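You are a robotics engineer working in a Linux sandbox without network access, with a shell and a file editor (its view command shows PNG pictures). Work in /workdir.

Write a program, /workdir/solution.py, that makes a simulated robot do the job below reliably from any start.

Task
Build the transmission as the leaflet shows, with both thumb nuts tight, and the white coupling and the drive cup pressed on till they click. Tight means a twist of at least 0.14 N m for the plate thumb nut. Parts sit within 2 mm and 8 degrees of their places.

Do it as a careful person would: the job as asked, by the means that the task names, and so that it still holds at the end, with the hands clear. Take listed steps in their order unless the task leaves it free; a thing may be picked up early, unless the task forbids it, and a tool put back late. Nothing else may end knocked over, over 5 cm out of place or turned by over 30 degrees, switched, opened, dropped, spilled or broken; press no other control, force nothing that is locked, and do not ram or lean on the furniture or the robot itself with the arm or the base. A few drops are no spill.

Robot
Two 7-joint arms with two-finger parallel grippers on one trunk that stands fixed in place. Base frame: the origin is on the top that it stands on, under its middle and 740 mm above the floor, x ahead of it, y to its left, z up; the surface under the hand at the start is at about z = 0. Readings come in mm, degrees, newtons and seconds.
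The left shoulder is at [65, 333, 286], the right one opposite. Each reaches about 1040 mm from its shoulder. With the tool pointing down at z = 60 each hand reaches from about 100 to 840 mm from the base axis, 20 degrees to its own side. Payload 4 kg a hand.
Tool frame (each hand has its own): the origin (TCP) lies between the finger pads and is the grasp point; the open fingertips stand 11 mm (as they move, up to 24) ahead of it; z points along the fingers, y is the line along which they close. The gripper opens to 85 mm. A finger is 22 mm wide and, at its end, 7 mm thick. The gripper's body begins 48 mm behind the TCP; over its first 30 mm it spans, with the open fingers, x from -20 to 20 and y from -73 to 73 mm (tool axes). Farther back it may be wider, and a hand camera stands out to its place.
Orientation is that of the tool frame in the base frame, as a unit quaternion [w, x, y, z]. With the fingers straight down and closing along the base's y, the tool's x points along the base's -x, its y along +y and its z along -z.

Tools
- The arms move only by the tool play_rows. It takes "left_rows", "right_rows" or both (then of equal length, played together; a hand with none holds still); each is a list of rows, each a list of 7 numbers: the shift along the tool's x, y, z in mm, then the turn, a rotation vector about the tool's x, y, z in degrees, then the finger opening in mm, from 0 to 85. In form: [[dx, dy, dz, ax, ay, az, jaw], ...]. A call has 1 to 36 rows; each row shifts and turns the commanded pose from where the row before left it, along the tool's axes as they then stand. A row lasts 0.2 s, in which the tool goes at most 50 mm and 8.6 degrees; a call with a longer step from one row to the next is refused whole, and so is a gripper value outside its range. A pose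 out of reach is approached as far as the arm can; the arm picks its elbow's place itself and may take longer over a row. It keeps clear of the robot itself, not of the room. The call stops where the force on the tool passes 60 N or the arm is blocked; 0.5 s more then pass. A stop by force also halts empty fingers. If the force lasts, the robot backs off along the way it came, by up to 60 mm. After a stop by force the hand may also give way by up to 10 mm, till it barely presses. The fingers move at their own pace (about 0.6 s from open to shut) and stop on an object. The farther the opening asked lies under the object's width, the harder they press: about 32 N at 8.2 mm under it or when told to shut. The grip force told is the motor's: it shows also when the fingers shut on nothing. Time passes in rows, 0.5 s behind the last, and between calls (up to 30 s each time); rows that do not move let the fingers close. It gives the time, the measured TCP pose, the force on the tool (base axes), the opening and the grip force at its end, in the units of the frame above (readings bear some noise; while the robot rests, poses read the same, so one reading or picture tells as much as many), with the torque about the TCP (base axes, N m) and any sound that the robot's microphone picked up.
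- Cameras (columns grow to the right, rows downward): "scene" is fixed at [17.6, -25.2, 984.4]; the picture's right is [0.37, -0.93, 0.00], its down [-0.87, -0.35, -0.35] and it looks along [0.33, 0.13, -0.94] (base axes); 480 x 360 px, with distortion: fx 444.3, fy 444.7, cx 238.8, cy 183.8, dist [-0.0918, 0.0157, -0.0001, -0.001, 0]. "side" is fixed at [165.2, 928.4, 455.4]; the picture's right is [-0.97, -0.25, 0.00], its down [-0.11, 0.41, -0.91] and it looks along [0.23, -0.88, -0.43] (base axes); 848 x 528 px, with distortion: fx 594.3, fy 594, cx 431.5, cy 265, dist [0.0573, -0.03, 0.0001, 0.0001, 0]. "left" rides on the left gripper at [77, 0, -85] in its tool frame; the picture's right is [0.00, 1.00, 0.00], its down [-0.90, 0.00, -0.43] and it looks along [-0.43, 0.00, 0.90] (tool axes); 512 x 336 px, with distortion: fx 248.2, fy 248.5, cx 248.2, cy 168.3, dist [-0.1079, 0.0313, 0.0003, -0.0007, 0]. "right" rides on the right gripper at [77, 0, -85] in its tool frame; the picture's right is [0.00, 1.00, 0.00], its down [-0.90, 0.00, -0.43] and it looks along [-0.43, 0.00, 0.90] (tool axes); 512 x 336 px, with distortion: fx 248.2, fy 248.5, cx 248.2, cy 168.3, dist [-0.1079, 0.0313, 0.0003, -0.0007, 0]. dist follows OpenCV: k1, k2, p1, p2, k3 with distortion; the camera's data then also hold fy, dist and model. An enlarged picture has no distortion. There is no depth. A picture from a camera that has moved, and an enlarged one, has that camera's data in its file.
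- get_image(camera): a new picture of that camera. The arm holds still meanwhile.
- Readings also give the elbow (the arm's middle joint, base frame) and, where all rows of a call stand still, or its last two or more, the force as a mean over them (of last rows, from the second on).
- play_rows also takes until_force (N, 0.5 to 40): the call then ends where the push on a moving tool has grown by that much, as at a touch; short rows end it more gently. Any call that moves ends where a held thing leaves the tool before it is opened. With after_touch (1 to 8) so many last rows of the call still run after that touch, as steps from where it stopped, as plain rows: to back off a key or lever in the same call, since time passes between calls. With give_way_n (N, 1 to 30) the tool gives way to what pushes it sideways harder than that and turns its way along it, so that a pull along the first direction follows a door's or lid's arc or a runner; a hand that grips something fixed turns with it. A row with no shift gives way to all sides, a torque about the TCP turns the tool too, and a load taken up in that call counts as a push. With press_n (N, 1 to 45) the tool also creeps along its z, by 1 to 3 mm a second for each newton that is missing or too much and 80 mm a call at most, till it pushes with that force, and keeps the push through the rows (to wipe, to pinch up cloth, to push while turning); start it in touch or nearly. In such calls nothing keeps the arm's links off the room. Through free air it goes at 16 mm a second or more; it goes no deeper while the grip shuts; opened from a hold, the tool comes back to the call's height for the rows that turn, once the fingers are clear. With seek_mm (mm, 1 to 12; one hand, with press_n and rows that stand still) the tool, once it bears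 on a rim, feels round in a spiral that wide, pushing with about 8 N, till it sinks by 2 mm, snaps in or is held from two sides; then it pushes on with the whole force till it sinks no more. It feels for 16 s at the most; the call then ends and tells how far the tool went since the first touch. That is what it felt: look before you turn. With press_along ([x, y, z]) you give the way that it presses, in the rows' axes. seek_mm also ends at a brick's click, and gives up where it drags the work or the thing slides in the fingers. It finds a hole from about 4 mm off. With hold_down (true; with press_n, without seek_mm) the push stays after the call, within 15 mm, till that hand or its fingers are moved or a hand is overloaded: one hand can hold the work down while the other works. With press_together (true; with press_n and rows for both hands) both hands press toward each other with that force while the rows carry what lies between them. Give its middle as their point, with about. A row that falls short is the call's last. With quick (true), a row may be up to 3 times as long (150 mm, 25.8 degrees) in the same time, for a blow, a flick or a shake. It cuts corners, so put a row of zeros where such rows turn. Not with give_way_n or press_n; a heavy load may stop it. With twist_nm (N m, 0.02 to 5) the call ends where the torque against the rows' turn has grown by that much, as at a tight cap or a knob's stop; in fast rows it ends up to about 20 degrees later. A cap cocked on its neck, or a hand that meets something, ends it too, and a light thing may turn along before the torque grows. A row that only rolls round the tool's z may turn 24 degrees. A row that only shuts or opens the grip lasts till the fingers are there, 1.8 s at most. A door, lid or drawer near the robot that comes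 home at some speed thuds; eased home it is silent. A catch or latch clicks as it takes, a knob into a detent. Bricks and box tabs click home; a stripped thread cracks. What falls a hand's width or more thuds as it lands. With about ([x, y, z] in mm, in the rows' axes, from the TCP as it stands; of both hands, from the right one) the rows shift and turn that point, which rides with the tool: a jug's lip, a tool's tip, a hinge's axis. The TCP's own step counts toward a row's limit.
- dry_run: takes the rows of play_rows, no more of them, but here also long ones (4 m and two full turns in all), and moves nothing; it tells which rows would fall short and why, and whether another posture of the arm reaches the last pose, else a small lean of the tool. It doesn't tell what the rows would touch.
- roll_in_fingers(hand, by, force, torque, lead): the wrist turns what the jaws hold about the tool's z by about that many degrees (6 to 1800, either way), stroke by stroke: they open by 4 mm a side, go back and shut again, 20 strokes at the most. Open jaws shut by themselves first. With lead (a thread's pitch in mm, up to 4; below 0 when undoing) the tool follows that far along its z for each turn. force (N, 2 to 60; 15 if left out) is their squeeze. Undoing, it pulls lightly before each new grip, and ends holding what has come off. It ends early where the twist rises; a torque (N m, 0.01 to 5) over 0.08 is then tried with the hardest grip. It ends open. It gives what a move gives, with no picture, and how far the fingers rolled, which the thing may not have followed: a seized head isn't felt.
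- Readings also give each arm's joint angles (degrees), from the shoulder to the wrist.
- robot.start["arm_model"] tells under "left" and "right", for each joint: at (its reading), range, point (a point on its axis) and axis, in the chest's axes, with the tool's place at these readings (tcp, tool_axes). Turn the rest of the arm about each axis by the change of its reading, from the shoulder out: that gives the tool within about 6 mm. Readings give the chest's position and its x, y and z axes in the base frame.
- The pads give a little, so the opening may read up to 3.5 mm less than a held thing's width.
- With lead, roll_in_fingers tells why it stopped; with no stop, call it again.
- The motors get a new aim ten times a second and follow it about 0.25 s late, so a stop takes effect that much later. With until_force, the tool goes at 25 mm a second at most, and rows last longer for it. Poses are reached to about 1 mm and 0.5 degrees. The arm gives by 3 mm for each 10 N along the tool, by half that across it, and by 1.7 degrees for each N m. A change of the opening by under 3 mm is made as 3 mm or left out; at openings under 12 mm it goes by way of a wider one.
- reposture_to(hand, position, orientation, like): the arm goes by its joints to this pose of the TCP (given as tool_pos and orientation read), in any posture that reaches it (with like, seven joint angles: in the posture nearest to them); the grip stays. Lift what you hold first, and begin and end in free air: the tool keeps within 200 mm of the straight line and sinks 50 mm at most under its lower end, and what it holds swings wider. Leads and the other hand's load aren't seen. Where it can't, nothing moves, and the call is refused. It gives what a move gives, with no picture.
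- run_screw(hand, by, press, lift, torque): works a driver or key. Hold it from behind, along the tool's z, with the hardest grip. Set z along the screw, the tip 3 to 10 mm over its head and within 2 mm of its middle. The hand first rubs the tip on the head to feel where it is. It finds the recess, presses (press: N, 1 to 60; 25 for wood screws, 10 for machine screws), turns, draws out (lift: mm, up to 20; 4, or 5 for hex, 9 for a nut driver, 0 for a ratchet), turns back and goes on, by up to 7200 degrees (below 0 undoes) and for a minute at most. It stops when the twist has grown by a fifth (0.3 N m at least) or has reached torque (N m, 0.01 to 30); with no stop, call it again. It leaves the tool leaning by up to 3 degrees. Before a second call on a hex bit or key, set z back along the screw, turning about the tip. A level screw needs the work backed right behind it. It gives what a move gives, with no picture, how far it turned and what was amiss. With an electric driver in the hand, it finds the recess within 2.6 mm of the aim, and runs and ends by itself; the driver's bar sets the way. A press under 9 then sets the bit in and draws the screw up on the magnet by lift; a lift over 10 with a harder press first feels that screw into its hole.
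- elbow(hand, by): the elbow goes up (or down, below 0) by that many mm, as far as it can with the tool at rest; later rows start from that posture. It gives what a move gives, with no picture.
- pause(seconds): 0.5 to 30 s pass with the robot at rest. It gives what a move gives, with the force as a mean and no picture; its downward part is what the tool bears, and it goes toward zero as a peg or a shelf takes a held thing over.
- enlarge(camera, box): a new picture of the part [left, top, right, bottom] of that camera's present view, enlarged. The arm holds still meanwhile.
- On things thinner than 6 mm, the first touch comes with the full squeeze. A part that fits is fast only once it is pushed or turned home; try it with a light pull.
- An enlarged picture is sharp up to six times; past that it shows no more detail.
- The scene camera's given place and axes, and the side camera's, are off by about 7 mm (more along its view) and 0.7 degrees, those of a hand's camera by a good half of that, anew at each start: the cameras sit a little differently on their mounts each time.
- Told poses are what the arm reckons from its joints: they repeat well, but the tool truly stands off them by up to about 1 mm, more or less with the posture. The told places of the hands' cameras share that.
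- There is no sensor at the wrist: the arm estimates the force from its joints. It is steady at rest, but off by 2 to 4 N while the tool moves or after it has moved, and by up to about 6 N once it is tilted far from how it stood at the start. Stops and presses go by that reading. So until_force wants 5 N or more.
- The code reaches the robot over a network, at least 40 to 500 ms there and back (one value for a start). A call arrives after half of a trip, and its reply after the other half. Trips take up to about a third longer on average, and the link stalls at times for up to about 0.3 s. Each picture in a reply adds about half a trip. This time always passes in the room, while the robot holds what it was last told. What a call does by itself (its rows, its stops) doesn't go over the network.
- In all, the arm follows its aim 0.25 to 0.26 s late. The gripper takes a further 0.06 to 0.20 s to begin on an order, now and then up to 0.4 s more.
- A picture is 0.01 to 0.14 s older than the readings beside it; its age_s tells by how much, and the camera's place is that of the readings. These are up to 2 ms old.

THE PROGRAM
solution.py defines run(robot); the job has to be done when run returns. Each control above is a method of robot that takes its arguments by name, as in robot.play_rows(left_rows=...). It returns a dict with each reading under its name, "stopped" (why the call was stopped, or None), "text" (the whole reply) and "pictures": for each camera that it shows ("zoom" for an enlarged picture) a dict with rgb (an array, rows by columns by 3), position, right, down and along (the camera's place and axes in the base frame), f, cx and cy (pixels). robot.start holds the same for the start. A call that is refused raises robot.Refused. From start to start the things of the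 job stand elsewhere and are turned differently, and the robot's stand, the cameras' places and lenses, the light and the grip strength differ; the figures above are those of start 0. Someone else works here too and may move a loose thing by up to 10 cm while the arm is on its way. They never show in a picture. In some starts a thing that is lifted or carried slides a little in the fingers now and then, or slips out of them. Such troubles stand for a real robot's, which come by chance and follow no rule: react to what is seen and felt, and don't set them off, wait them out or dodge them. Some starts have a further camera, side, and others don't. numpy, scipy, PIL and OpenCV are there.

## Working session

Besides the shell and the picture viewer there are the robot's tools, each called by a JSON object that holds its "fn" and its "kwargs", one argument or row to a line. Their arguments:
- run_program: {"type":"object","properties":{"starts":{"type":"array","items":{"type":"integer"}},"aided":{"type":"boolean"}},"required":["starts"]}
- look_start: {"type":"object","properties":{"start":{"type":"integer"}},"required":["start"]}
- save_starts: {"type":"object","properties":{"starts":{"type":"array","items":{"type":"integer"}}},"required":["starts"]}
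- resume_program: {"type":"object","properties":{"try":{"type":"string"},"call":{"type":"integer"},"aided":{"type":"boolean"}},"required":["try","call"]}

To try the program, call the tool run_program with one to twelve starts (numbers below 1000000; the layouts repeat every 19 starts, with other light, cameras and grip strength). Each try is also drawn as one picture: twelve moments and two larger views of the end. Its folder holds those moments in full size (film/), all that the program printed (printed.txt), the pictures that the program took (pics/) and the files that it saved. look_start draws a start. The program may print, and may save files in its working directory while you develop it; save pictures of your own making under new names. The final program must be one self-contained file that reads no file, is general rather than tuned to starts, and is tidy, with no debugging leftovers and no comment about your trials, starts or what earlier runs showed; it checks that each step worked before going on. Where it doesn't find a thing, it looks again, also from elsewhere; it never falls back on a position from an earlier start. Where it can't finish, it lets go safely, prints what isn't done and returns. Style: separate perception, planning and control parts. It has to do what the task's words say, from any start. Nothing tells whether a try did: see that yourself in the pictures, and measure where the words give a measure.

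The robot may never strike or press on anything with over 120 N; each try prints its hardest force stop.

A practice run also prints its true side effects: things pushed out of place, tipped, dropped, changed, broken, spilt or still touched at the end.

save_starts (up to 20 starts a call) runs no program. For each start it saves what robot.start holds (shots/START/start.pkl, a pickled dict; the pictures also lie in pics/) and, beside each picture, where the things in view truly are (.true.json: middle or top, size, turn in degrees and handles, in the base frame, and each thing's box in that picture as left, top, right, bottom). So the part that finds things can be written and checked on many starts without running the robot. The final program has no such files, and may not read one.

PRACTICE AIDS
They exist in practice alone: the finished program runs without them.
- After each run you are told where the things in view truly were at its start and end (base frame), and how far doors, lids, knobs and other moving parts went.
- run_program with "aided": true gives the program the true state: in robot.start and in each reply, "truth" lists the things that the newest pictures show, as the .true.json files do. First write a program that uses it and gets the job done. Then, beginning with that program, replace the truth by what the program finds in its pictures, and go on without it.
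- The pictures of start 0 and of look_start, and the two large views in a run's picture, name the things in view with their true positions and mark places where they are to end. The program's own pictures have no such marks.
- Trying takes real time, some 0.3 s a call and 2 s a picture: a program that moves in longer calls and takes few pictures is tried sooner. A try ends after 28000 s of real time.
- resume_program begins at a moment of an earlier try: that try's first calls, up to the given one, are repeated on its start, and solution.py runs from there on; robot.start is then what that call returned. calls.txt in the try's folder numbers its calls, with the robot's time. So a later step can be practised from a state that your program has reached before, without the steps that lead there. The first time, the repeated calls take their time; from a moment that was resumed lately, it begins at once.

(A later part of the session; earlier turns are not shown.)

```bash
cd /workdir; cat src/h_job.py; cat dev/t_debug.py; cat dev/mk.py
```

```text
# ======================================================================================
# Control: taking, fitting and fastening parts
# ======================================================================================

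SNUG, TIGHT = 0.18, 0.26  # N m; the twist at which a nut is down, and that with which it is finished
PUSHES = (20, 30, 40)     # N; for cup and coupling
PROBES = ((0, 0), (0.8, 0), (-0.8, 0), (0, 0.8), (0, -0.8), (0, 0))  # aims beside a seat, along the hand's axes


def surroundings(part, margin):
    """Points in and round a part."""
    low, high = part.shape.low - margin, part.shape.high + margin
    return apply(part.pose, grid(*(np.linspace(a, b, 4) for a, b in zip(low, high))))


class Errand:
    """What one hand does for one slot."""

    def __init__(self, crew, plan):
        self.crew, self.scene, self.plan, self.slot = crew, crew.scene, plan, plan.slot
        self.arm = crew.engage(plan.hand)

    def hover(self, stance):
        return shift(z=stance.rise) @ stance.part @ self.plan.grip.tool

    def look_at_base(self, points):
        """Measures the base anew, in two views of points. Returns the views."""
        views = self.crew.look(self.arm, self.hover(self.plan.place), points)
        base = find_base_again(views, self.scene, [self.scene.base], self.slot)
        if base is None:
            self.scene.doubt = self.scene.base[:3, 3]
            raise Trouble("the base is no longer where it was")
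        self.scene.base = base.pose
        return views

    def inspect(self):
        """Makes sure that the slot's part is in it. Returns how far over its seat it is."""
        scene, slot, kind = self.scene, self.slot, self.slot.kind
        reach = 95 if kind is PLATE else 42
        views = self.look_at_base(apply(slot.pose(scene.base), grid(span(reach, reach), (-32, 0, 32), (0, kind.height))))
        found = find_in_slot(slot, views, scene)
        limits = (1.8, 8.5, 12) if kind in FASTENED else (1.8, 1.8, 6)
        aside, over, tilt = misfit(found, slot.pose(scene.base))
        if found.score > kind.evident and np.less((aside, over, tilt), limits).all():
            return over
        slot.filled = False
        if found.score > 1.3 * kind.evident:
            scene.loose.append(found)
        else:
            scene.doubt = found.middle
        raise Trouble(f"the {kind.name} is not in its place")

    def carry_out(self):
        self.inspect()
        self.slot.done = True


class Handling(Errand):
    """One transfer, from the look at the loose part to the check of it in its slot."""

    def carry_out(self):
        self.kind = self.plan.part.kind
        try:
            self.take(self.approach())
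            if self.slot:
                self.fit()
            else:
                self.set_down(self.plan.place)
        except Trouble:
            self.withdraw()
            raise
        if self.slot and self.kind not in FASTENED:
            super().carry_out()

    def holding(self):
        return -4 < self.arm.opening - self.plan.grip.width < 2.5

    def forget(self, why):
        """Takes the part out of the scene, so that it is sought again."""
        self.scene.loose.remove(self.plan.part)
        self.scene.doubt = self.plan.part.middle
        return Trouble(why)

    def approach(self):
        """Measures the loose part and brings the open fingers just over it. Returns its pose."""
        arm, plan, scene, part = self.arm, self.plan, self.scene, self.plan.part
        arm.set_jaw(plan.pick.opening)
        views = self.crew.look(arm, self.hover(plan.pick), surroundings(part, 8))
        found = find_again(part, views, scene)
        if found is None:
            scene.mistaken.append(part)
            raise self.forget(f"the {self.kind.name} is no longer where it was")
        pose, expected = alike(found, plan.pick.part), part.middle
        if angle_between(pose[:3, 2], plan.pick.part[:3, 2]) > 8 or np.linalg.norm(found.middle - expected) > 7:
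            part.pose = found.pose
            raise Trouble(f"the {self.kind.name} lies otherwise than it seemed")
        tool = pose @ plan.grip.tool
        self.crew.travel(arm, shift(z=plan.pick.rise) @ tool, plan.pick.joints)
        clearance = surroundings(found, 0)[:, 2].max() + 6 - apply(tool, arm.outline())[:, 2].min()
        arm.go(shift(z=clearance) @ tool, 25)
        last, hiders = arm.look_at(surroundings(found, 4)), neighbours(part, scene)
        found = settled(found, views + [last], scene, hiders)
        if not still_there(found, views, last, hiders):
            raise self.forget(f"the {self.kind.name} has been moved")
        return alike(found, pose)

    def take(self, pose):
        arm, plan = self.arm, self.plan
        tool = pose @ plan.grip.tool
        if arm.feel(tool, 4):
            arm.rise(1.5)
        if arm.pose[2, 3] < tool[2, 3] + 0.6 * self.kind.hold:
            arm.set_jaw(plan.grip.width - 9)
        if not self.holding():
            self.scene.failed.append(tool)
            arm.set_jaw(plan.pick.opening)
            raise self.forget(f"the fingers did not get hold of the {self.kind.name}")
        self.scene.loose.remove(plan.part)
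        plan.pick.part, arm.load = pose, part_at(self.kind, centred(inverse(arm.pose) @ pose, plan.grip))
        arm.rise(12, 4)
        arm.rise(plan.pick.rise - 12, 15)
        self.check_load()

    def check_load(self):
        """Measures how the part sits in the fingers now."""
        arm = self.arm
        view = arm.look_at(surroundings(arm.riders(arm.pose)[1], 4), see_load=True)
        if not self.holding():
            raise Trouble(f"the {self.kind.name} has slipped out of the fingers")
        found = find_in_hand(self.kind, view.tool @ arm.load.pose, view.tool, [view])
        if found.score > LIKELY:
            arm.load = part_at(self.kind, inverse(view.tool) @ found.pose)

    def tool_for(self, pose, height):
        """The tool's pose with the held part at a height over a pose."""
        return shift(z=height) @ pose @ inverse(self.arm.load.pose)

    def over(self, seat):
        """How far the held part's foot is over a seat."""
        return (self.arm.pose @ self.arm.load.pose - seat)[2, 3]

    def let_go(self, opening):
        self.arm.set_jaw(opening)
        self.arm.load = None
        self.arm.clear()

    def fit(self):
        arm, plan, scene, slot = self.arm, self.plan, self.scene, self.slot
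        views = self.look_at_base(apply(scene.base, grid(span(80, 20), span(28, 14), (LOWER_TOP, slot.mouth))))
        seat, depth = spun_like(find_seat(slot, views, scene), plan.place.part), slot.mouth - slot.z
        self.crew.travel(arm, self.tool_for(seat, plan.place.rise), plan.place.joints)
        misses = []
        for probe in PROBES:
            arm.go(self.tool_for(seat, depth + 18), 15)
            close = arm.look_at(apply(slot.pose(scene.base), grid((-30, 30), (-28, 28), [depth])))
            self.check_load()
            seat = spun_like(find_seat(slot, views + [close], scene), seat)
            aim = seat @ shift(*probe)
            arm.go(self.tool_for(aim, depth + 6), 6)
            if self.insert(aim, misses):
                slot.filled = True
                return self.let_go(plan.place.opening)
            misses.append(self.over(seat))
            arm.rise(max(depth + 10 - self.over(seat), 6), 6)
            if min(misses) > 6 and len(misses) == 3:
                break
        scene.failed.append(self.tool_for(seat, 0))
        scene.question(slot)
        raise Trouble(f"the {self.kind.name} does not go in")

    def insert(self, seat, misses):
        """Lowers the held part into its seat, and feels for the way where it catches. Returns whether it is in.
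        A bearing sinks so little before the fingertips land that a miss, on the rim, may have to tell the level."""
        arm, kind = self.arm, self.kind
        arm.feel(self.tool_for(seat, -4))
        if kind is BEARING:
            stands_out = apply(inverse(arm.load.pose), hand_points(self.plan.grip.width))[:, 2].min()
            limit = max(POCKET_DEPTH - 0.5 * min(stands_out, POCKET_DEPTH), *(miss - 1.3 for miss in misses), 0)
            limit = 5.0 if len(misses) == len(PROBES) - 1 else min(limit, 4.2)
        else:
            limit = 7.5 if kind is NUT else 5.5
            if self.holding() and self.over(seat) > 4.2:
                self.work_in(seat)
        if not self.holding():
            raise Trouble(f"the {kind.name} has slipped out of the fingers")
        return self.over(seat) < limit and np.linalg.norm((arm.pose @ arm.load.pose - seat)[:2, 3]) < 3.5

    def work_in(self, seat):
        """Turns a gear to and fro while it bears on other teeth; feels round for the way with anything else."""
        arm = self.arm
        if self.kind in GEARS and self.over(seat) > self.slot.mouth - self.slot.z + 1.5:
            turns = [arm.load.pose @ turn("z", a) @ inverse(arm.load.pose) for a in [2] * 5 + [-2] * 10 + [2] * 5]
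            arm.press(6, [untwist(step) for step in turns])
        else:
            arm.press(8, seek_mm=3)

    def set_down(self, stance):
        arm = self.arm
        self.crew.travel(arm, self.tool_for(stance.part, stance.rise), stance.joints)
        self.check_load()
        arm.go(self.tool_for(stance.part, 18), 15)
        arm.feel(self.tool_for(stance.part, -8))
        part = part_at(self.kind, stance.part)
        part.pose = shift(z=sunk(part, self.scene)) @ part.pose
        self.scene.loose.append(part)
        self.let_go(stance.opening)

    def withdraw(self):
        """Puts back what the hand still holds, or notes where it has dropped it."""
        arm = self.arm
        for _ in range(3):
            arm.set_jaw(arm.jaw)
            if arm.load and not self.holding():
                self.scene.doubt, arm.load = arm.riders(arm.pose)[1].middle, None
            with contextlib.suppress(Trouble):
                arm.clear()
                if arm.load:
                    self.set_down(self.plan.pick)
                return
        if arm.load:
            raise GiveUp(f"the {self.kind.name} can't be put down")


class Fastening(Errand):
    """Tightens a nut that sits on its stud, or presses cup or coupling home."""

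    def carry_out(self):
        arm, plan, slot = self.arm, self.plan, self.slot
        arm.set_jaw(plan.place.opening)
        over = self.inspect()
        tool = shift(z=over) @ spun_like(slot.pose(self.scene.base), plan.place.part) @ plan.grip.tool
        self.crew.travel(arm, shift(z=plan.place.rise) @ tool, plan.place.joints)
        try:
            arm.go(shift(z=14) @ tool, 15)
            fast = self.tighten(tool) if slot.kind is NUT else self.press_home(tool)
        finally:
            arm.set_jaw(plan.place.opening)
            arm.clear()
        over = self.inspect()
        if not (over < 1.8 and fast or over < 0.9 and slot.kind is not NUT):
            raise Trouble(f"the {slot.kind.name} is not fast yet")
        slot.done = True

    def tighten(self, tool):
        if self.arm.feel(tool, 3):
            raise Trouble("the fingers met something beside the nut")
        snug = any(self.arm.roll(1080, SNUG) for _ in range(4))
        if snug:
            self.arm.roll(40, TIGHT)
        return snug

    def press_home(self, tool):
        self.arm.feel(shift(z=-4) @ tool)
        for force in PUSHES:
            self.arm.press(force)
            if "snap" in self.crew.link.heard:
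                return True
        return False


# ======================================================================================
# The job
# ======================================================================================

ATTEMPTS = 16  # for each slot


class Job:
    def __init__(self, robot):
        self.scene = Scene()
        self.crew = Crew(robot, self.scene)

    def survey(self):
        crew = self.crew
        hands = sorted(crew.arms, key=lambda hand: hand != crew.busy)
        return [view for hand in hands for view in crew.survey(hand, survey_poses(hand, crew.arms[hand].camera))]

    def explore(self):
        """Looks the table over, and corrects the hands' cameras on the base."""
        crew, scene = self.crew, self.scene
        crew.begin()
        views = self.survey()
        for arm in crew.arms.values():
            arm.camera.wood = wood_tint([view for view in views if view.camera is arm.camera])
        read_room(scene, views)
        base = find_plate(BASE, views, scene, scene.fixtures())
        if base is None:
            raise GiveUp("the base is not in sight")
        scene.base = base.pose
        for hand in reversed(crew.arms):
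            arm = crew.engage(hand)
            face = apply(scene.base, grid((-90, 90), (-30, 30), [LOWER_TOP]))
            close = [arm.look_at(face) for _ in crew.visit(arm, calibration_poses(hand, scene.base))]
            scene.base = calibrate(arm.camera, close, scene.base, scene.fixtures())
        read_room(scene, views)
        look_over(scene, views)

    def sweeps(self):
        """Ever wider looks: round the doubtful place, at the assembly, over the table, and at all of it closely."""
        crew, scene = self.crew, self.scene
        doubt, base = scene.doubt, scene.base[:3, 3]
        if doubt is not None:
            yield crew.survey_round(doubt)
            if np.linalg.norm((doubt - base)[:2]) > 60:
                yield crew.survey_round(base)
        yield self.survey()
        for place in grid((480, 280, 100), np.arange(scene.right + 110, scene.left, 220)):
            yield crew.survey_round(place)

    def examine(self, kind):
        """Takes a close look at the parts of a kind that the wide views left unsure."""
        scene = self.scene
        for part in [part for part in scene.loose if part.kind is kind and part.unsure]:
            part.unsure = False
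            if views := self.crew.close_up(surroundings(part, 14)):
                found = find_again(part, views, scene)
                scene.loose.remove(part)
                (scene.loose if found else scene.mistaken).append(found or part)

    def search(self, kind):
        """Looks till every part of a kind is accounted for."""
        scene = self.scene
        for views in filter(None, self.sweeps()):
            if len(close := views_of(scene.base[:3, 3], views)) > 1:
                if base := find_base_again(close, scene, [scene.base]) or find_moved_base(views, scene):
                    scene.base = base.pose
            look_over(scene, views, anyhow=True)
            self.examine(kind)
            scene.claim()
            if not scene.missing(kind):
                break
        scene.doubt = None

    def step(self, slot):
        """Does the next thing that a slot needs."""
        crew, scene = self.crew, self.scene
        self.examine(slot.kind)
        if scene.doubt is not None or not (slot.filled or scene.at_hand(slot.kind)):
            self.search(slot.kind)
        plan = (plan_visit if slot.filled else plan_transfer)(scene, slot, crew.room, crew.postures(), crew.busy)
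        errand = Handling if not slot.filled else Fastening if slot.kind in FASTENED else Errand
        errand(crew, plan).carry_out()

    def build(self):
        """Works on the first slot that isn't done, till all are."""
        attempts, last = dict.fromkeys(self.scene.slots, ATTEMPTS), None
        while slot := next((slot for slot in self.scene.slots if not slot.done), None):
            if not attempts[slot]:
                raise GiveUp(f"the {slot.name} can't be fitted")
            if slot is not last:
                self.crew.link.heard, last = "", slot
            attempts[slot] -= 1
            try:
                self.step(slot)
            except Trouble as trouble:
                print(f"{slot.name}: {trouble}")

    def finish(self):
        """Takes the hands clear and tells what isn't done."""
        with contextlib.suppress(Trouble):
            self.crew.park()
        left = [slot.name for slot in self.scene.slots if not slot.done]
        print("Not done: " + ", ".join(left) if left else "The transmission is built.")


def run(robot):
    job = Job(robot)
    try:
        job.explore()
        job.build()
    except (Trouble, GiveUp) as reason:
        print(f"Giving up: {reason}")
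    job.finish()

# ---- development harness ----
import pickle, time, sys, os, base64, zlib
np.set_printoptions(precision=2, suppress=True, linewidth=200)
DBG = dict(n=0, calls=0, link=None, log=[])
def _t(): return DBG['link'].readings.get('t', 0) if DBG['link'] else 0
def say(*a): print(f'[{DBG["calls"]} t{_t():.0f}]', *a, flush=True)
def _p(T): return f'{T[:3,3]} lean {lean(T):.1f} hd {heading(T):.1f}'
_call = Link.call
def call(self, control, **a):
    DBG['link'] = self; DBG['calls'] += 1
    try: r = _call(self, control, **a)
    except Trouble as e:
        say('REFUSED', e); raise
    h = a.get('hand') or a.get('camera') or ('left' if 'left_rows' in a else 'right')
    if r.get('heard') or (r.get('stopped') and 'until_force' not in a) or control == 'roll_in_fingers': say('  ..', control, r.get('fingers rolled', ''), r.get('heard') or '', str(r.get('stopped'))[:90])
    if control != 'enlarge':
        o = {k: v for k, v in a.items() if k not in ('left_rows', 'right_rows', 'hand', 'like', 'orientation', 'position', 'press_along')}
        rows = a.get(h + '_rows')
        extra = {k: v for k, v in r.items() if not k.startswith(('left', 'right', 'chest')) and k not in ('t', 'text', 'pictures', 'truth', 'arm_model') and v is not None}
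        DBG['log'].append(f"{DBG['calls']} t{_t():.1f} {control} {h} {np.sum(rows,0)[:6] if rows else ''} {rows[0][6] if rows else ''} {o} -> {np.array(r[h+'_tool_pos'])} F{np.array(r[h+'_ft_force'])} M{np.array(r[h+'_ft_torque'])} w{r[h+'_grip_width']} {extra}")
    return r
Link.call = call
def _tr(name, p):
    T = DBG['link'].readings.get('truth') or []
    c = [t for t in T if 'centre' in t and np.linalg.norm(np.array(t['centre']) - p) < 12]
    return ' '.join(f"truth[{t['name']} d{p - np.array(t['centre'])} tilt{t.get('tilt')}]" for t in c)
def _keep(v): return dict(mount=v.camera.mount, jpg=cv2.imencode('.png', v.rgb)[1], f=v.focal, centre=v.centre, told=v.told, corr=v.camera.correction, wood=v.camera.wood, blockers=v.blockers)
def _save(tag, views, items, args=None):
    DBG['n'] += 1; ims = []
    for v in views[:4]:
        im = v.rgb.copy()
        for sh, pose, col, hid in items:
            if pose is None: continue
            p, _, _ = v.outline(sh, pose, hid)
            for x, y in v.project(p): im[int(round(y)), int(round(x))] = col
        ims.append(cv2.resize(im, (512, 336)))
    cv2.imwrite(f'd{DBG["n"]:03d}_{tag}.jpg', np.hstack(ims)[..., ::-1], [cv2.IMWRITE_JPEG_QUALITY, 92])
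    if args is not None: pickle.dump(dict(views=[_keep(v) for v in views], args=args), open(f'd{DBG["n"]:03d}_{tag}.pkl', 'wb'))
    return f'd{DBG["n"]:03d}'
def _plain(o):
    if isinstance(o, Part): return ('part', o.kind.name, o.pose, o.score)
    if isinstance(o, Solid): return ('solid', o.shape.boxes, o.shape.cylinders, o.pose)
    if isinstance(o, Scene): return ('scene', {k: _plain(v) for k, v in o.__dict__.items()})
    if isinstance(o, Slot): return ('slot', o.name, {k: v for k, v in o.__dict__.items() if k not in ('kind', 'host')})
    if isinstance(o, Kind): return ('kind', o.name)
    if isinstance(o, View): return ('view', _keep(o))
    if isinstance(o, list): return [_plain(x) for x in o]
    return o
def _unplain(o):
    K = {k.name: k for k in (*ROUND_KINDS, PLATE, BASE)}
    if isinstance(o, list): return [_unplain(x) for x in o]
    if not (isinstance(o, tuple) and isinstance(o[0], str)): return o
    if o[0] == 'part': return part_at(K[o[1]], o[2], o[3])
    if o[0] == 'solid': return Solid(Shape(boxes=o[1], cylinders=o[2]), o[3])
    if o[0] == 'scene': return Scene(**{k: _unplain(v) for k, v in o[1].items()})
    if o[0] == 'slot':
        s = [s for s in leaflet_steps() if s.name == o[1]][0]
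        for k in o[2]:
            if k not in ('x', 'z', 'mouth'): setattr(s, k, o[2][k])
        return s
    if o[0] == 'kind': return K[o[1]]
    return o
_keep0 = _keep
def _keep(v): d = _keep0(v); d['blockers'] = _plain(list(d['blockers'])); return d
_seat = find_seat
G, M = (0, 255, 0), (255, 0, 255)
def wrap(name):
    def deco(after):
        f = globals()[name]
        def g(*a, **k):
            t0 = time.process_time(); before = _plain([x for x in a if not (isinstance(x, list) and x and isinstance(x[0], View)) and not callable(x) and not isinstance(x, Camera)])
            r = f(*a, **k); after(r, before, f'{time.process_time()-t0:.1f}s', *a); return r
        globals()[name] = g
    return deco
@wrap('find_again')
def _(r, b, dt, part, views, scene):
    say('  again', part.kind.name, _save('again', views, [(part.shape, r and r.pose, G, ())], b), dt, r and f'{_p(r.pose)} moved {r.middle - part.middle} s{r.score:.2f} {_tr(0, r.middle)}')
@wrap('find_base_again')
def _(r, b, dt, views, scene, *more):
    say('  base', _save('base', views, [(BASE.shape, r and r.pose, G, ())], b), dt, r and f'{_p(r.pose)} moved {(r.pose - scene.base)[:3,3]} s{r.score:.2f}')
@wrap('find_seat')
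def _(r, b, dt, slot, views, scene):
    if len(views) > 2: say('  seat', _save('seat', views[-1:], [(BASE.shape, r @ inverse(slot.pose(np.eye(4))), G, ())], b), 'vs base', (r - slot.pose(scene.base))[:3, 3], 'alone', (_seat(slot, views[-1:], scene) - r)[:3, 3])
@wrap('find_in_hand')
def _(r, b, dt, kind, expected, tool, views, *more):
    d = inverse(tool) @ r.pose; e = inverse(tool) @ expected
    say('  hand', _save('hand', views, [(kind.shape, expected, M, ()), (kind.shape, r.pose, G, ())], b), dt, 'foot', d[:3, 3], 'change', (d - e)[:3, 3], untwist(d @ inverse(e))[3:], f's{r.score:.2f}')
@wrap('find_in_slot')
def _(r, b, dt, slot, views, scene):
    say('  slot', _save('slot', views, [(slot.kind.shape, r.pose, G, ())], b), dt, slot.kind.name, 'misfit', np.array(misfit(r, slot.pose(scene.base))), f's{r.score:.2f} {_tr(0, r.middle)}')
@wrap('plan_transfer')
def _(r, b, dt, scene, slot, *more):
    say('PLAN', slot.name, dt, r.hand, 'from', r.part.middle, f'lean {lean(r.part.pose):.0f} tilt {r.grip.tilt} w {r.grip.width} open {r.pick.opening} cost {r.cost:.1f}', '' if r.slot else 'RELAY')
@wrap('calibrate')
def _(r, b, dt, camera, views, *more):
    say('  cal', _save('cal', views, [(BASE.shape, r, G, ())]), len(views), _p(r), untwist(camera.correction), 'mount', camera.mount[:3,3], 'bias', camera.bias)
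@wrap('still_there')
def _(r, b, dt, part, views, last, hiders):
    say('  there', r, f'{part.pose[:3,3]} {agreement(part.shape, part.pose, [last], hiders):.2f}/{agreement(part.shape, part.pose, views, hiders):.2f}', _save('there', [last], [(part.shape, part.pose, G, ())], b))
@wrap('plan_visit')
def _(r, b, dt, scene, slot, *more):
    say('VISIT', slot.name, dt, r.hand)
@wrap('look_over')
def _(r, b, dt, scene, views, *more):
    DBG['n'] += 1
    old = [x[2][:3, 3] for x in b[0][1]['loose']]
    new = [p for p in scene.loose if all(np.linalg.norm(p.pose[:3, 3] - o) > 4 for o in old)]
    say('  over', f'd{DBG["n"]:03d}', dt, len(views), 'views; missing', [k.name for k in (*ROUND_KINDS, PLATE) if scene.missing(k)], 'new', ' '.join(f"{p.kind.name} {p.middle.round()} L{lean(p.pose):.0f} s{p.score:.2f} {'T' if _tr(0, p.middle) else ''};" for p in new))
    pickle.dump(dict(views=[_keep(v) for v in views], args=b), open(f'd{DBG["n"]:03d}_over.pkl', 'wb'))
_over = Handling.over
def over(self, seat):
    r = _over(self, seat)
    if DBG.get('lastover') != DBG['calls']: say('  touch', self.kind.name, f'over {r:.1f}', (self.arm.pose @ self.arm.load.pose - seat)[:2, 3], 'F', self.arm.reading('ft_force'))
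    DBG['lastover'] = DBG['calls']
    return r
Handling.over = over
_step = Job.step
def step(self, slot):
    c = self.crew
    st = dict(scene=_plain(self.scene), busy=c.busy, calls=DBG['calls'], start={k: v for k, v in DBG['start'].items() if k in ('arm_model', 'chest position')},
              arms={h: dict(corr=a.camera.correction, wood=a.camera.wood, pairs=a.camera.pairs, lens={k: v for k, v in a.camera.lens.items() if k != 'rgb'}, jaw=a.jaw) for h, a in c.arms.items()})
    pickle.dump(st, open(f'state{DBG["calls"]:04d}.pkl', 'wb'))
    try: return _step(self, slot)
    except Trouble as e:
        DBG.setdefault('troubles', []).append(f'{DBG["calls"]}:{slot.name}:{str(e)[:70]}'); raise
Job.step = step
_run = run
def run(robot):
    try:
        DBG['start'] = robot.start
        if STATE:
            st = pickle.loads(zlib.decompress(base64.b64decode(STATE))); DBG['calls'] = st['calls']
            robot.start.update(st['start'])
            robot.start['pictures'] = {h: dict(a['lens'], rgb=np.zeros((336, 512, 3), np.uint8)) for h, a in st['arms'].items()}
            job = Job(robot); job.scene.__dict__.update(_unplain(st['scene']).__dict__); job.crew.busy = st['busy']; DBG['link'] = job.crew.link
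            for h, a in job.crew.arms.items():
                d = st['arms'][h]; a.camera.correction, a.camera.wood, a.camera.pairs, a.jaw = d['corr'], d['wood'], d['pairs'][:-1], d['jaw']
                T, C = d['pairs'][-1]; a.camera.learn(dict(right=C[:3,0], down=C[:3,1], along=C[:3,2], position=C[:3,3]), T); a.arrive()
            try: job.build()
            except (Trouble, GiveUp) as e: print('Giving up', e)
            job.finish()
        else: _run(robot)
    finally:
        print(' ' * 2500); print('TROUBLES', len(DBG.get('troubles', [])), DBG.get('troubles', [])[:8], f'cpu {time.process_time():.0f}')
        open('log.txt', 'w').write('\n'.join(DBG['log']) + '\n')
import sys, glob, zlib, base64
src='\n\n'.join(open(f).read().strip('\n')+'\n' for f in sorted(glob.glob('/workdir/src/*.py')))
if len(sys.argv)>1 and sys.argv[1]=='final': open('/workdir/solution.py','w').write(src); sys.exit()
st=''; extra=''
for a in sys.argv[1:]:
    if a.endswith('.pkl'): st=base64.b64encode(zlib.compress(open(a,'rb').read())).decode()
    elif a.endswith('.py'): extra+=open(a).read()
open('/workdir/solution.py','w').write(src+f'\nSTATE={st!r}\n'+open('/workdir/dev/t_debug.py').read()+extra)
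```

```bash
cd /workdir; sed -n '95,200p' runs/017_start46/printed.txt | cut -c1-230
```

```text
[356 t649]   .. play_rows   stopped in row 4 (right hand): the held thing left the tool; the commanded pose is now the
upper plate: the right arm was stopped: stopped in row 4 (right hand): the held thing left the tool; the commanded pose is now the measured one
[374 t677]   over d075 5.4s 12 views; missing [] new upper plate [ 348. -202.   19.] L0 s0.87 T;
[374 t677] PLAN upper plate 0.1s right from [ 347.79 -201.84   18.74] lean 0 tilt 0 w 56 open 72 cost 1.3 
[379 t691]   again upper plate d076 0.2s [ 348.08 -201.9    14.78] lean 0.1 hd -91.9 moved [ 0.3  -0.06  0.04] s0.71 truth[upper plate d[ 0.09 -0.9  -0.22] tilt0]
[382 t695]   there True [ 348.16 -202.06   14.82] 0.68/0.71 d077
[387 t702]   hand d078 0.2s foot [-0.1   0.26 20.69] change [0.06 0.26 0.34] [-0.03 -0.24  0.07] s0.70
[391 t709]   base d079 0.3s [287.66  32.58  -0.08] lean 0.1 hd -90.2 moved [-0.24 -0.43  0.04] s0.66
[395 t713]   hand d080 0.2s foot [-0.11  0.24 20.71] change [-0.01 -0.03  0.02] [-0.02  0.02  0.02] s0.71
[395 t713]   seat d081 vs base [0.01 0.04 0.01] alone [-0.01 -0.04 -0.01]
[397 t720]   touch upper plate over -0.4 [0.21 0.41] F [ 0.9  1.1 -1. ]
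[403 t726]   base d082 0.3s [287.43  33.36  -1.04] lean 0.0 hd -90.0 moved [-0.23  0.78 -0.96] s0.75
[403 t726]   slot d083 0.1s upper plate misfit [0.24 0.5  1.93] s0.77 truth[upper plate d[-0.29 -0.7  -0.55] tilt0]
[403 t726] PLAN upper motor bearing 1.8s right from [193.39 211.87  17.45] lean 0 tilt 0 w 22 open 38 cost 0.9 
[408 t735]   again bearing d084 0.1s [193.86 211.7   14.08] lean 0.0 hd 0.0 moved [ 0.47 -0.17  0.12] s0.75 truth[sealed bearing d[-0.14 -1.3  -0.42] tilt0]
[411 t738]   there True [193.93 211.66  14.11] 0.64/0.76 d085
[416 t746]   hand d086 0.1s foot [-0.56  0.39 26.77] change [-0.48  0.39 -0.09] [ 0.11 -0.01 -0.  ] s0.74
[420 t751]   base d087 0.3s [287.25  33.37  -0.35] lean 0.1 hd -90.1 moved [-0.18  0.01  0.7 ] s0.74
[424 t755]   hand d088 0.1s foot [-0.58  0.39 26.75] change [-0.02  0.   -0.02] [ 0.08 -0.22 -0.  ] s0.78
[424 t755]   seat d089 vs base [ 0.44 -0.23  0.12] alone [ 0.08 -0.    0.04]
[426 t761]   touch bearing over 1.6 [-0.26  0.27] F [0.7 0.5 1.4]
[432 t768]   base d090 0.1s [287.4   33.4   -0.21] lean 0.0 hd -90.1 moved [0.16 0.02 0.13] s0.74
[432 t768]   slot d091 0.1s bearing misfit [0.36 0.67 3.6 ] s0.71 truth[sealed bearing d[-0.5  -0.97 -0.04] tilt0]
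[432 t768] PLAN upper idler bearing 1.8s right from [193.34 268.07  17.41] lean 0 tilt 0 w 22 open 38 cost 1.6 
[438 t781]   again bearing d092 0.1s [193.53 267.59  14.03] lean 0.1 hd 0.0 moved [ 0.2  -0.48  0.12] s0.75 truth[sealed bearing d[-0.46 -1.41 -0.47] tilt0]
[441 t784]   there True [193.5  267.57  14.11] 0.76/0.80 d093
[446 t791]   hand d094 0.1s foot [-0.35  0.38 25.96] change [-0.09  0.38 -0.  ] [-0.03  0.05 -0.  ] s0.81
[450 t798]   base d095 0.3s [287.16  33.64  -0.68] lean 0.1 hd -89.9 moved [-0.25  0.24 -0.47] s0.76
[452 t802]   .. play_rows   stopped in row 1 (right hand): the held thing left the tool; the commanded pose is now the
upper idler bearing: the right arm was stopped: stopped in row 1 (right hand): the held thing left the tool; the commanded pose is now the measured one
[470 t828]   base d096 0.2s [287.51  33.46  -0.1 ] lean 0.0 hd -90.0 moved [ 0.36 -0.18  0.58] s0.68
[470 t828]   over d097 21.2s 12 views; missing ['bearing'] new 
[513 t900]   base d098 0.3s [286.25  34.76   0.17] lean 0.0 hd -90.0 moved [-1.26  1.31  0.27] s0.59
[513 t900]   over d099 40.1s 32 views; missing [] new bearing [251. -56.  25.] L76 s0.30 ;
[519 t952]   again bearing d100 1.8s [253.36 -45.73  38.99] lean 86.2 hd -179.7 moved [-1.16 10.66 14.16] s0.23 
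[519 t952] PLAN upper idler bearing 19.7s left from [249.86 -45.74  39.22] lean 86 tilt -40 w 22 open 38 cost 8.3 RELAY
[524 t982]   again bearing d101 1.5s [250.22 -33.52  74.68] lean 67.4 hd 0.1 moved [ 3.59 12.22 36.81] s0.23 
upper idler bearing: the bearing lies otherwise than it seemed
[525 t985] PLAN upper idler bearing 19.1s left from [253.45 -33.52  76.03] lean 67 tilt 22 w 22 open 38 cost 4.2 RELAY
[531 t1014]   again bearing d102 1.3s None
upper idler bearing: the bearing is no longer where it was
[548 t1041]   base d103 0.2s [286.22  34.46  -0.37] lean 0.0 hd -89.9 moved [-0.04 -0.3  -0.55] s0.69
[548 t1041]   over d104 22.4s 12 views; missing ['bearing'] new 
[564 t1091]   base d105 0.2s [286.31  34.35   0.04] lean 0.0 hd -90.1 moved [ 0.1  -0.11  0.41] s0.71
[564 t1091]   over d106 20.9s 12 views; missing [] new bearing [251. -35.  28.] L80 s0.35 ;
[570 t1135]   again bearing d107 1.9s [253.94 -27.45  29.04] lean 86.5 hd -179.7 moved [-0.31  7.65  1.01] s0.25 
[570 t1135] PLAN upper idler bearing 20.1s left from [250.45 -27.44  29.25] lean 86 tilt -50 w 22 open 38 cost 9.2 RELAY
[575 t1165]   again bearing d108 1.5s [252.8  -19.18  74.45] lean 96.6 hd -179.9 moved [ 5.83  8.27 44.79] s0.28 
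upper idler bearing: the bearing lies otherwise than it seemed
[576 t1168] PLAN upper idler bearing 20.2s left from [256.28 -19.18  74.05] lean 97 tilt -40 w 22 open 38 cost 7.7 RELAY
[581 t1193]   again bearing d109 1.5s [250.53  -9.33  63.39] lean 59.5 hd -1.9 moved [-2.74  9.76 -8.88] s0.25 
upper idler bearing: the bearing lies otherwise than it seemed
[582 t1196] PLAN upper idler bearing 13.6s left from [253.54  -9.41  65.17] lean 60 tilt 22 w 22 open 38 cost 4.5 RELAY
[587 t1219]   again bearing d110 1.5s [266.76 -16.83  70.1 ] lean 39.7 hd -180.0 moved [10.99 -7.41  7.63] s0.31 
upper idler bearing: the bearing lies otherwise than it seemed
[588 t1222] PLAN upper idler bearing 0.5s left from [264.53 -16.83  72.8 ] lean 40 tilt 0 w 22 open 38 cost 1.2 
[594 t1233]   again bearing d111 1.5s None
upper idler bearing: the bearing is no longer where it was
[611 t1261]   base d112 0.2s [286.21  34.63   0.03] lean 0.1 hd -89.9 moved [-0.1   0.28 -0.01] s0.73
[611 t1261]   over d113 4.9s 12 views; missing [] new bearing [251.  71.  26.] L96 s0.44 ;
[617 t1289]   again bearing d114 2.0s [253.28  73.26  19.51] lean 86.4 hd 179.6 moved [-0.87  2.6  -6.72] s0.34 
upper idler bearing: the bearing is out of reach
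[633 t1339]   base d115 0.2s [286.2   34.37   0.05] lean 0.0 hd -89.8 moved [-0.02 -0.26  0.02] s0.73
[633 t1339]   over d116 20.4s 12 views; missing ['bearing'] new 
[676 t1413]   base d117 0.2s [286.2   34.94   0.39] lean 0.1 hd -90.0 moved [-0.    0.57  0.34] s0.58
[676 t1413]   over d118 41.4s 32 views; missing [] new bearing [251. -54.  24.] L77 s0.30 ;
[682 t1465]   again bearing d119 2.0s None
[699 t1499]   over d120 5.0s 12 views; missing ['bearing'] new 
[715 t1534]   over d121 9.5s 12 views; missing ['bearing'] new 
[732 t1574]   base d122 0.1s [287.57  33.17  -0.21] lean 0.0 hd -90.1 moved [ 1.37 -1.78 -0.6 ] s0.54
[732 t1574]   over d123 11.1s 12 views; missing [] new bearing [292.  41.  68.] L0 s0.43 T;
[738 t1609]   again bearing d124 0.2s [286.93  44.46  59.08] lean 0.4 hd 71.1 moved [-5.42  3.85 -5.7 ] s0.79 truth[sealed bearing d[-1.05 -1.56 -0.42] tilt0] truth[upper plate d[-1.05 10.44  3.58] tilt0]
[738 t1609] VISIT upper idler bearing 0.5s right
[742 t1614]   base d125 0.1s [287.61  33.39   0.44] lean 0.0 hd -90.0 moved [0.04 0.22 0.65] s0.77
[742 t1614]   slot d126 0.1s bearing misfit [ 0.45 -0.29  1.83] s0.68 truth[sealed bearing d[-0.81 -1.82 -0.34] tilt0] truth[upper plate d[-0.81 10.18  3.66] tilt0]
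[742 t1614] PLAN upper axle bearing 15.6s right from [192.27 325.04  17.92] lean 0 tilt -5 w 22 open 38 cost 4.8 
[747 t1640]   again bearing d127 0.1s [193.28 323.84  14.11] lean 0.1 hd -0.0 moved [ 1.01 -1.2  -0.3 ] s0.70 truth[sealed bearing d[-0.72 -1.16 -0.39] tilt0]
[750 t1644]   there True [193.34 323.75  14.23] 0.66/0.79 d128
[755 t1651]   hand d129 0.1s foot [ 0.12  0.47 27.66] change [-0.08  0.47  0.01] [ 0.1  -0.01 -0.02] s0.78
[759 t1658]   base d130 0.2s [287.22  33.32  -0.27] lean 0.2 hd -89.9 moved [-0.39 -0.07 -0.71] s0.78
[763 t1661]   hand d131 0.1s foot [ 0.13  0.47 27.68] change [0.02 0.01 0.01] [ 0.08  0.04 -0.01] s0.80
[763 t1661]   seat d132 vs base [-0.09  0.27  0.09] alone [-0.01  0.07  0.08]
[765 t1667]   touch bearing over 1.9 [0.16 0.02] F [-0.3  1.3  2. ]
[771 t1674]   base d133 0.2s [287.25  33.36  -0.12] lean 0.1 hd -89.8 moved [0.03 0.04 0.15] s0.78
[771 t1674]   slot d134 0.2s bearing misfit [0.41 0.62 3.44] s0.70 truth[sealed bearing d[-0.44 -0.89  0.02] tilt0]
[771 t1674] PLAN thumb nut at the motor end 2.6s right from [404.4   -0.56   6.24] lean 0 tilt 0 w 20 open 36 cost 0.8 
[776 t1692]   again thumb nut d135 0.1s [405.1   -0.21  -0.18] lean 0.0 hd 0.0 moved [0.7  0.35 0.09] s0.52 truth[plate thumb nut d[ 0.09 -1.21 -0.68] tilt0]
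[779 t1696]   there True [405.12  -0.1    0.06] 0.44/0.50 d136
[784 t1703]   hand d137 0.1s foot [-0.88  0.45 28.87] change [-0.95  0.45 -0.39] [ 0.02 -0.2   0.  ] s0.53
[788 t1708]   base d138 0.2s [287.36  33.37  -0.2 ] lean 0.1 hd -89.9 moved [ 0.11  0.01 -0.08] s0.81
[792 t1711]   hand d139 0.1s foot [-0.77  0.53 28.89] change [0.11 0.07 0.02] [0.01 0.14 0.  ] s0.45
[792 t1711]   seat d140 vs base [ 0.59 -0.31  0.39] alone [-0.47  0.07 -0.4 ]
[794 t1716]   touch thumb nut over 5.4 [0.28 0.59] F [0.4 1.2 3.5]
[795 t1725]   .. play_rows   stopped in row 3 (right hand): it sank and bears again, or is held from two sides; the com
[795 t1725]   touch thumb nut over 4.8 [-0.07  0.65] F [-0.2  2.1  1.6]
[797 t1728] VISIT thumb nut at the motor end 0.4s right
[802 t1733]   base d141 0.1s [287.66  33.61  -0.09] lean 0.0 hd -89.5 moved [0.3  0.24 0.11] s0.77
[802 t1733]   slot d142 0.1s thumb nut misfit [1.06 4.89 2.36] s0.58 truth[plate thumb nut d[ 0.   -0.77 -0.68] tilt0]
[806 t1802]   .. roll_in_fingers 1030.0  None
[807 t1874]   .. roll_in_fingers 910.0  None
[808 t1895]   .. roll_in_fingers 21.0  the twist at the wrist rose to the torque asked for
[809 t1907]   .. roll_in_fingers 2.0  the twist at the wrist rose to the torque asked for
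[815 t1922]   base d143 0.1s [287.81  33.62  -0.49] lean 0.0 hd -89.8 moved [ 0.15  0.01 -0.4 ] s0.82
[815 t1922]   slot d144 0.1s thumb nut misfit [0.75 0.32 1.09] s0.58 truth[plate thumb nut d[ 0.04 -0.91  0.32] tilt0]
[815 t1922] PLAN thumb nut at the axle end 4.9s right from [140.21   0.6    6.22] lean 0 tilt -10 w 20 open 36 cost 2.7 
[820 t1942]   again thumb nut d145 0.1s [141.4   -0.57   0.27] lean 0.0 hd -0.0 moved [ 1.19 -1.16  0.56] s0.55 truth[plate thumb nut d[-0.6  -1.56 -0.23] tilt0]
```

```bash
cd /workdir; cat dev/show.py | head -30; python3 - <<'E'
import cv2,numpy as np,glob
fs=[glob.glob(f'runs/017_start46/{p}_*.jpg')[0] for p in ('d100','d107','d114')]
ims=[cv2.imread(f) for f in fs]
w=max(i.shape[1] for i in ims)
cv2.imwrite('/tmp/a.png',np.vstack([np.pad(i,((0,0),(0,w-i.shape[1]),(0,0))) for i in ims]))
E
```

```text
import cv2,numpy as np,sys,glob
# usage: show.py cols files...   (tiles of 512x336)
cols=int(sys.argv[1]); tiles=[]
for a in sys.argv[2:]:
    for f in sorted(glob.glob(a if '.' in a.split('/')[-1] else a+'*.jpg')):
        im=cv2.imread(f)
        parts=[im[:,k:k+512] for k in range(0,im.shape[1],512)] if f.endswith('jpg') and im.shape[0]==336 else [cv2.resize(im,(512,336))]
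        for t in parts:
            t=t.copy(); cv2.putText(t,f.split('/')[-1][:14],(4,16),0,.55,(0,255,255),1); tiles.append(t)
while len(tiles)%cols: tiles.append(np.zeros_like(tiles[0]))
cv2.imwrite('/tmp/a.png',np.vstack([np.hstack(tiles[k:k+cols]) for k in range(0,len(tiles),cols)]))
```

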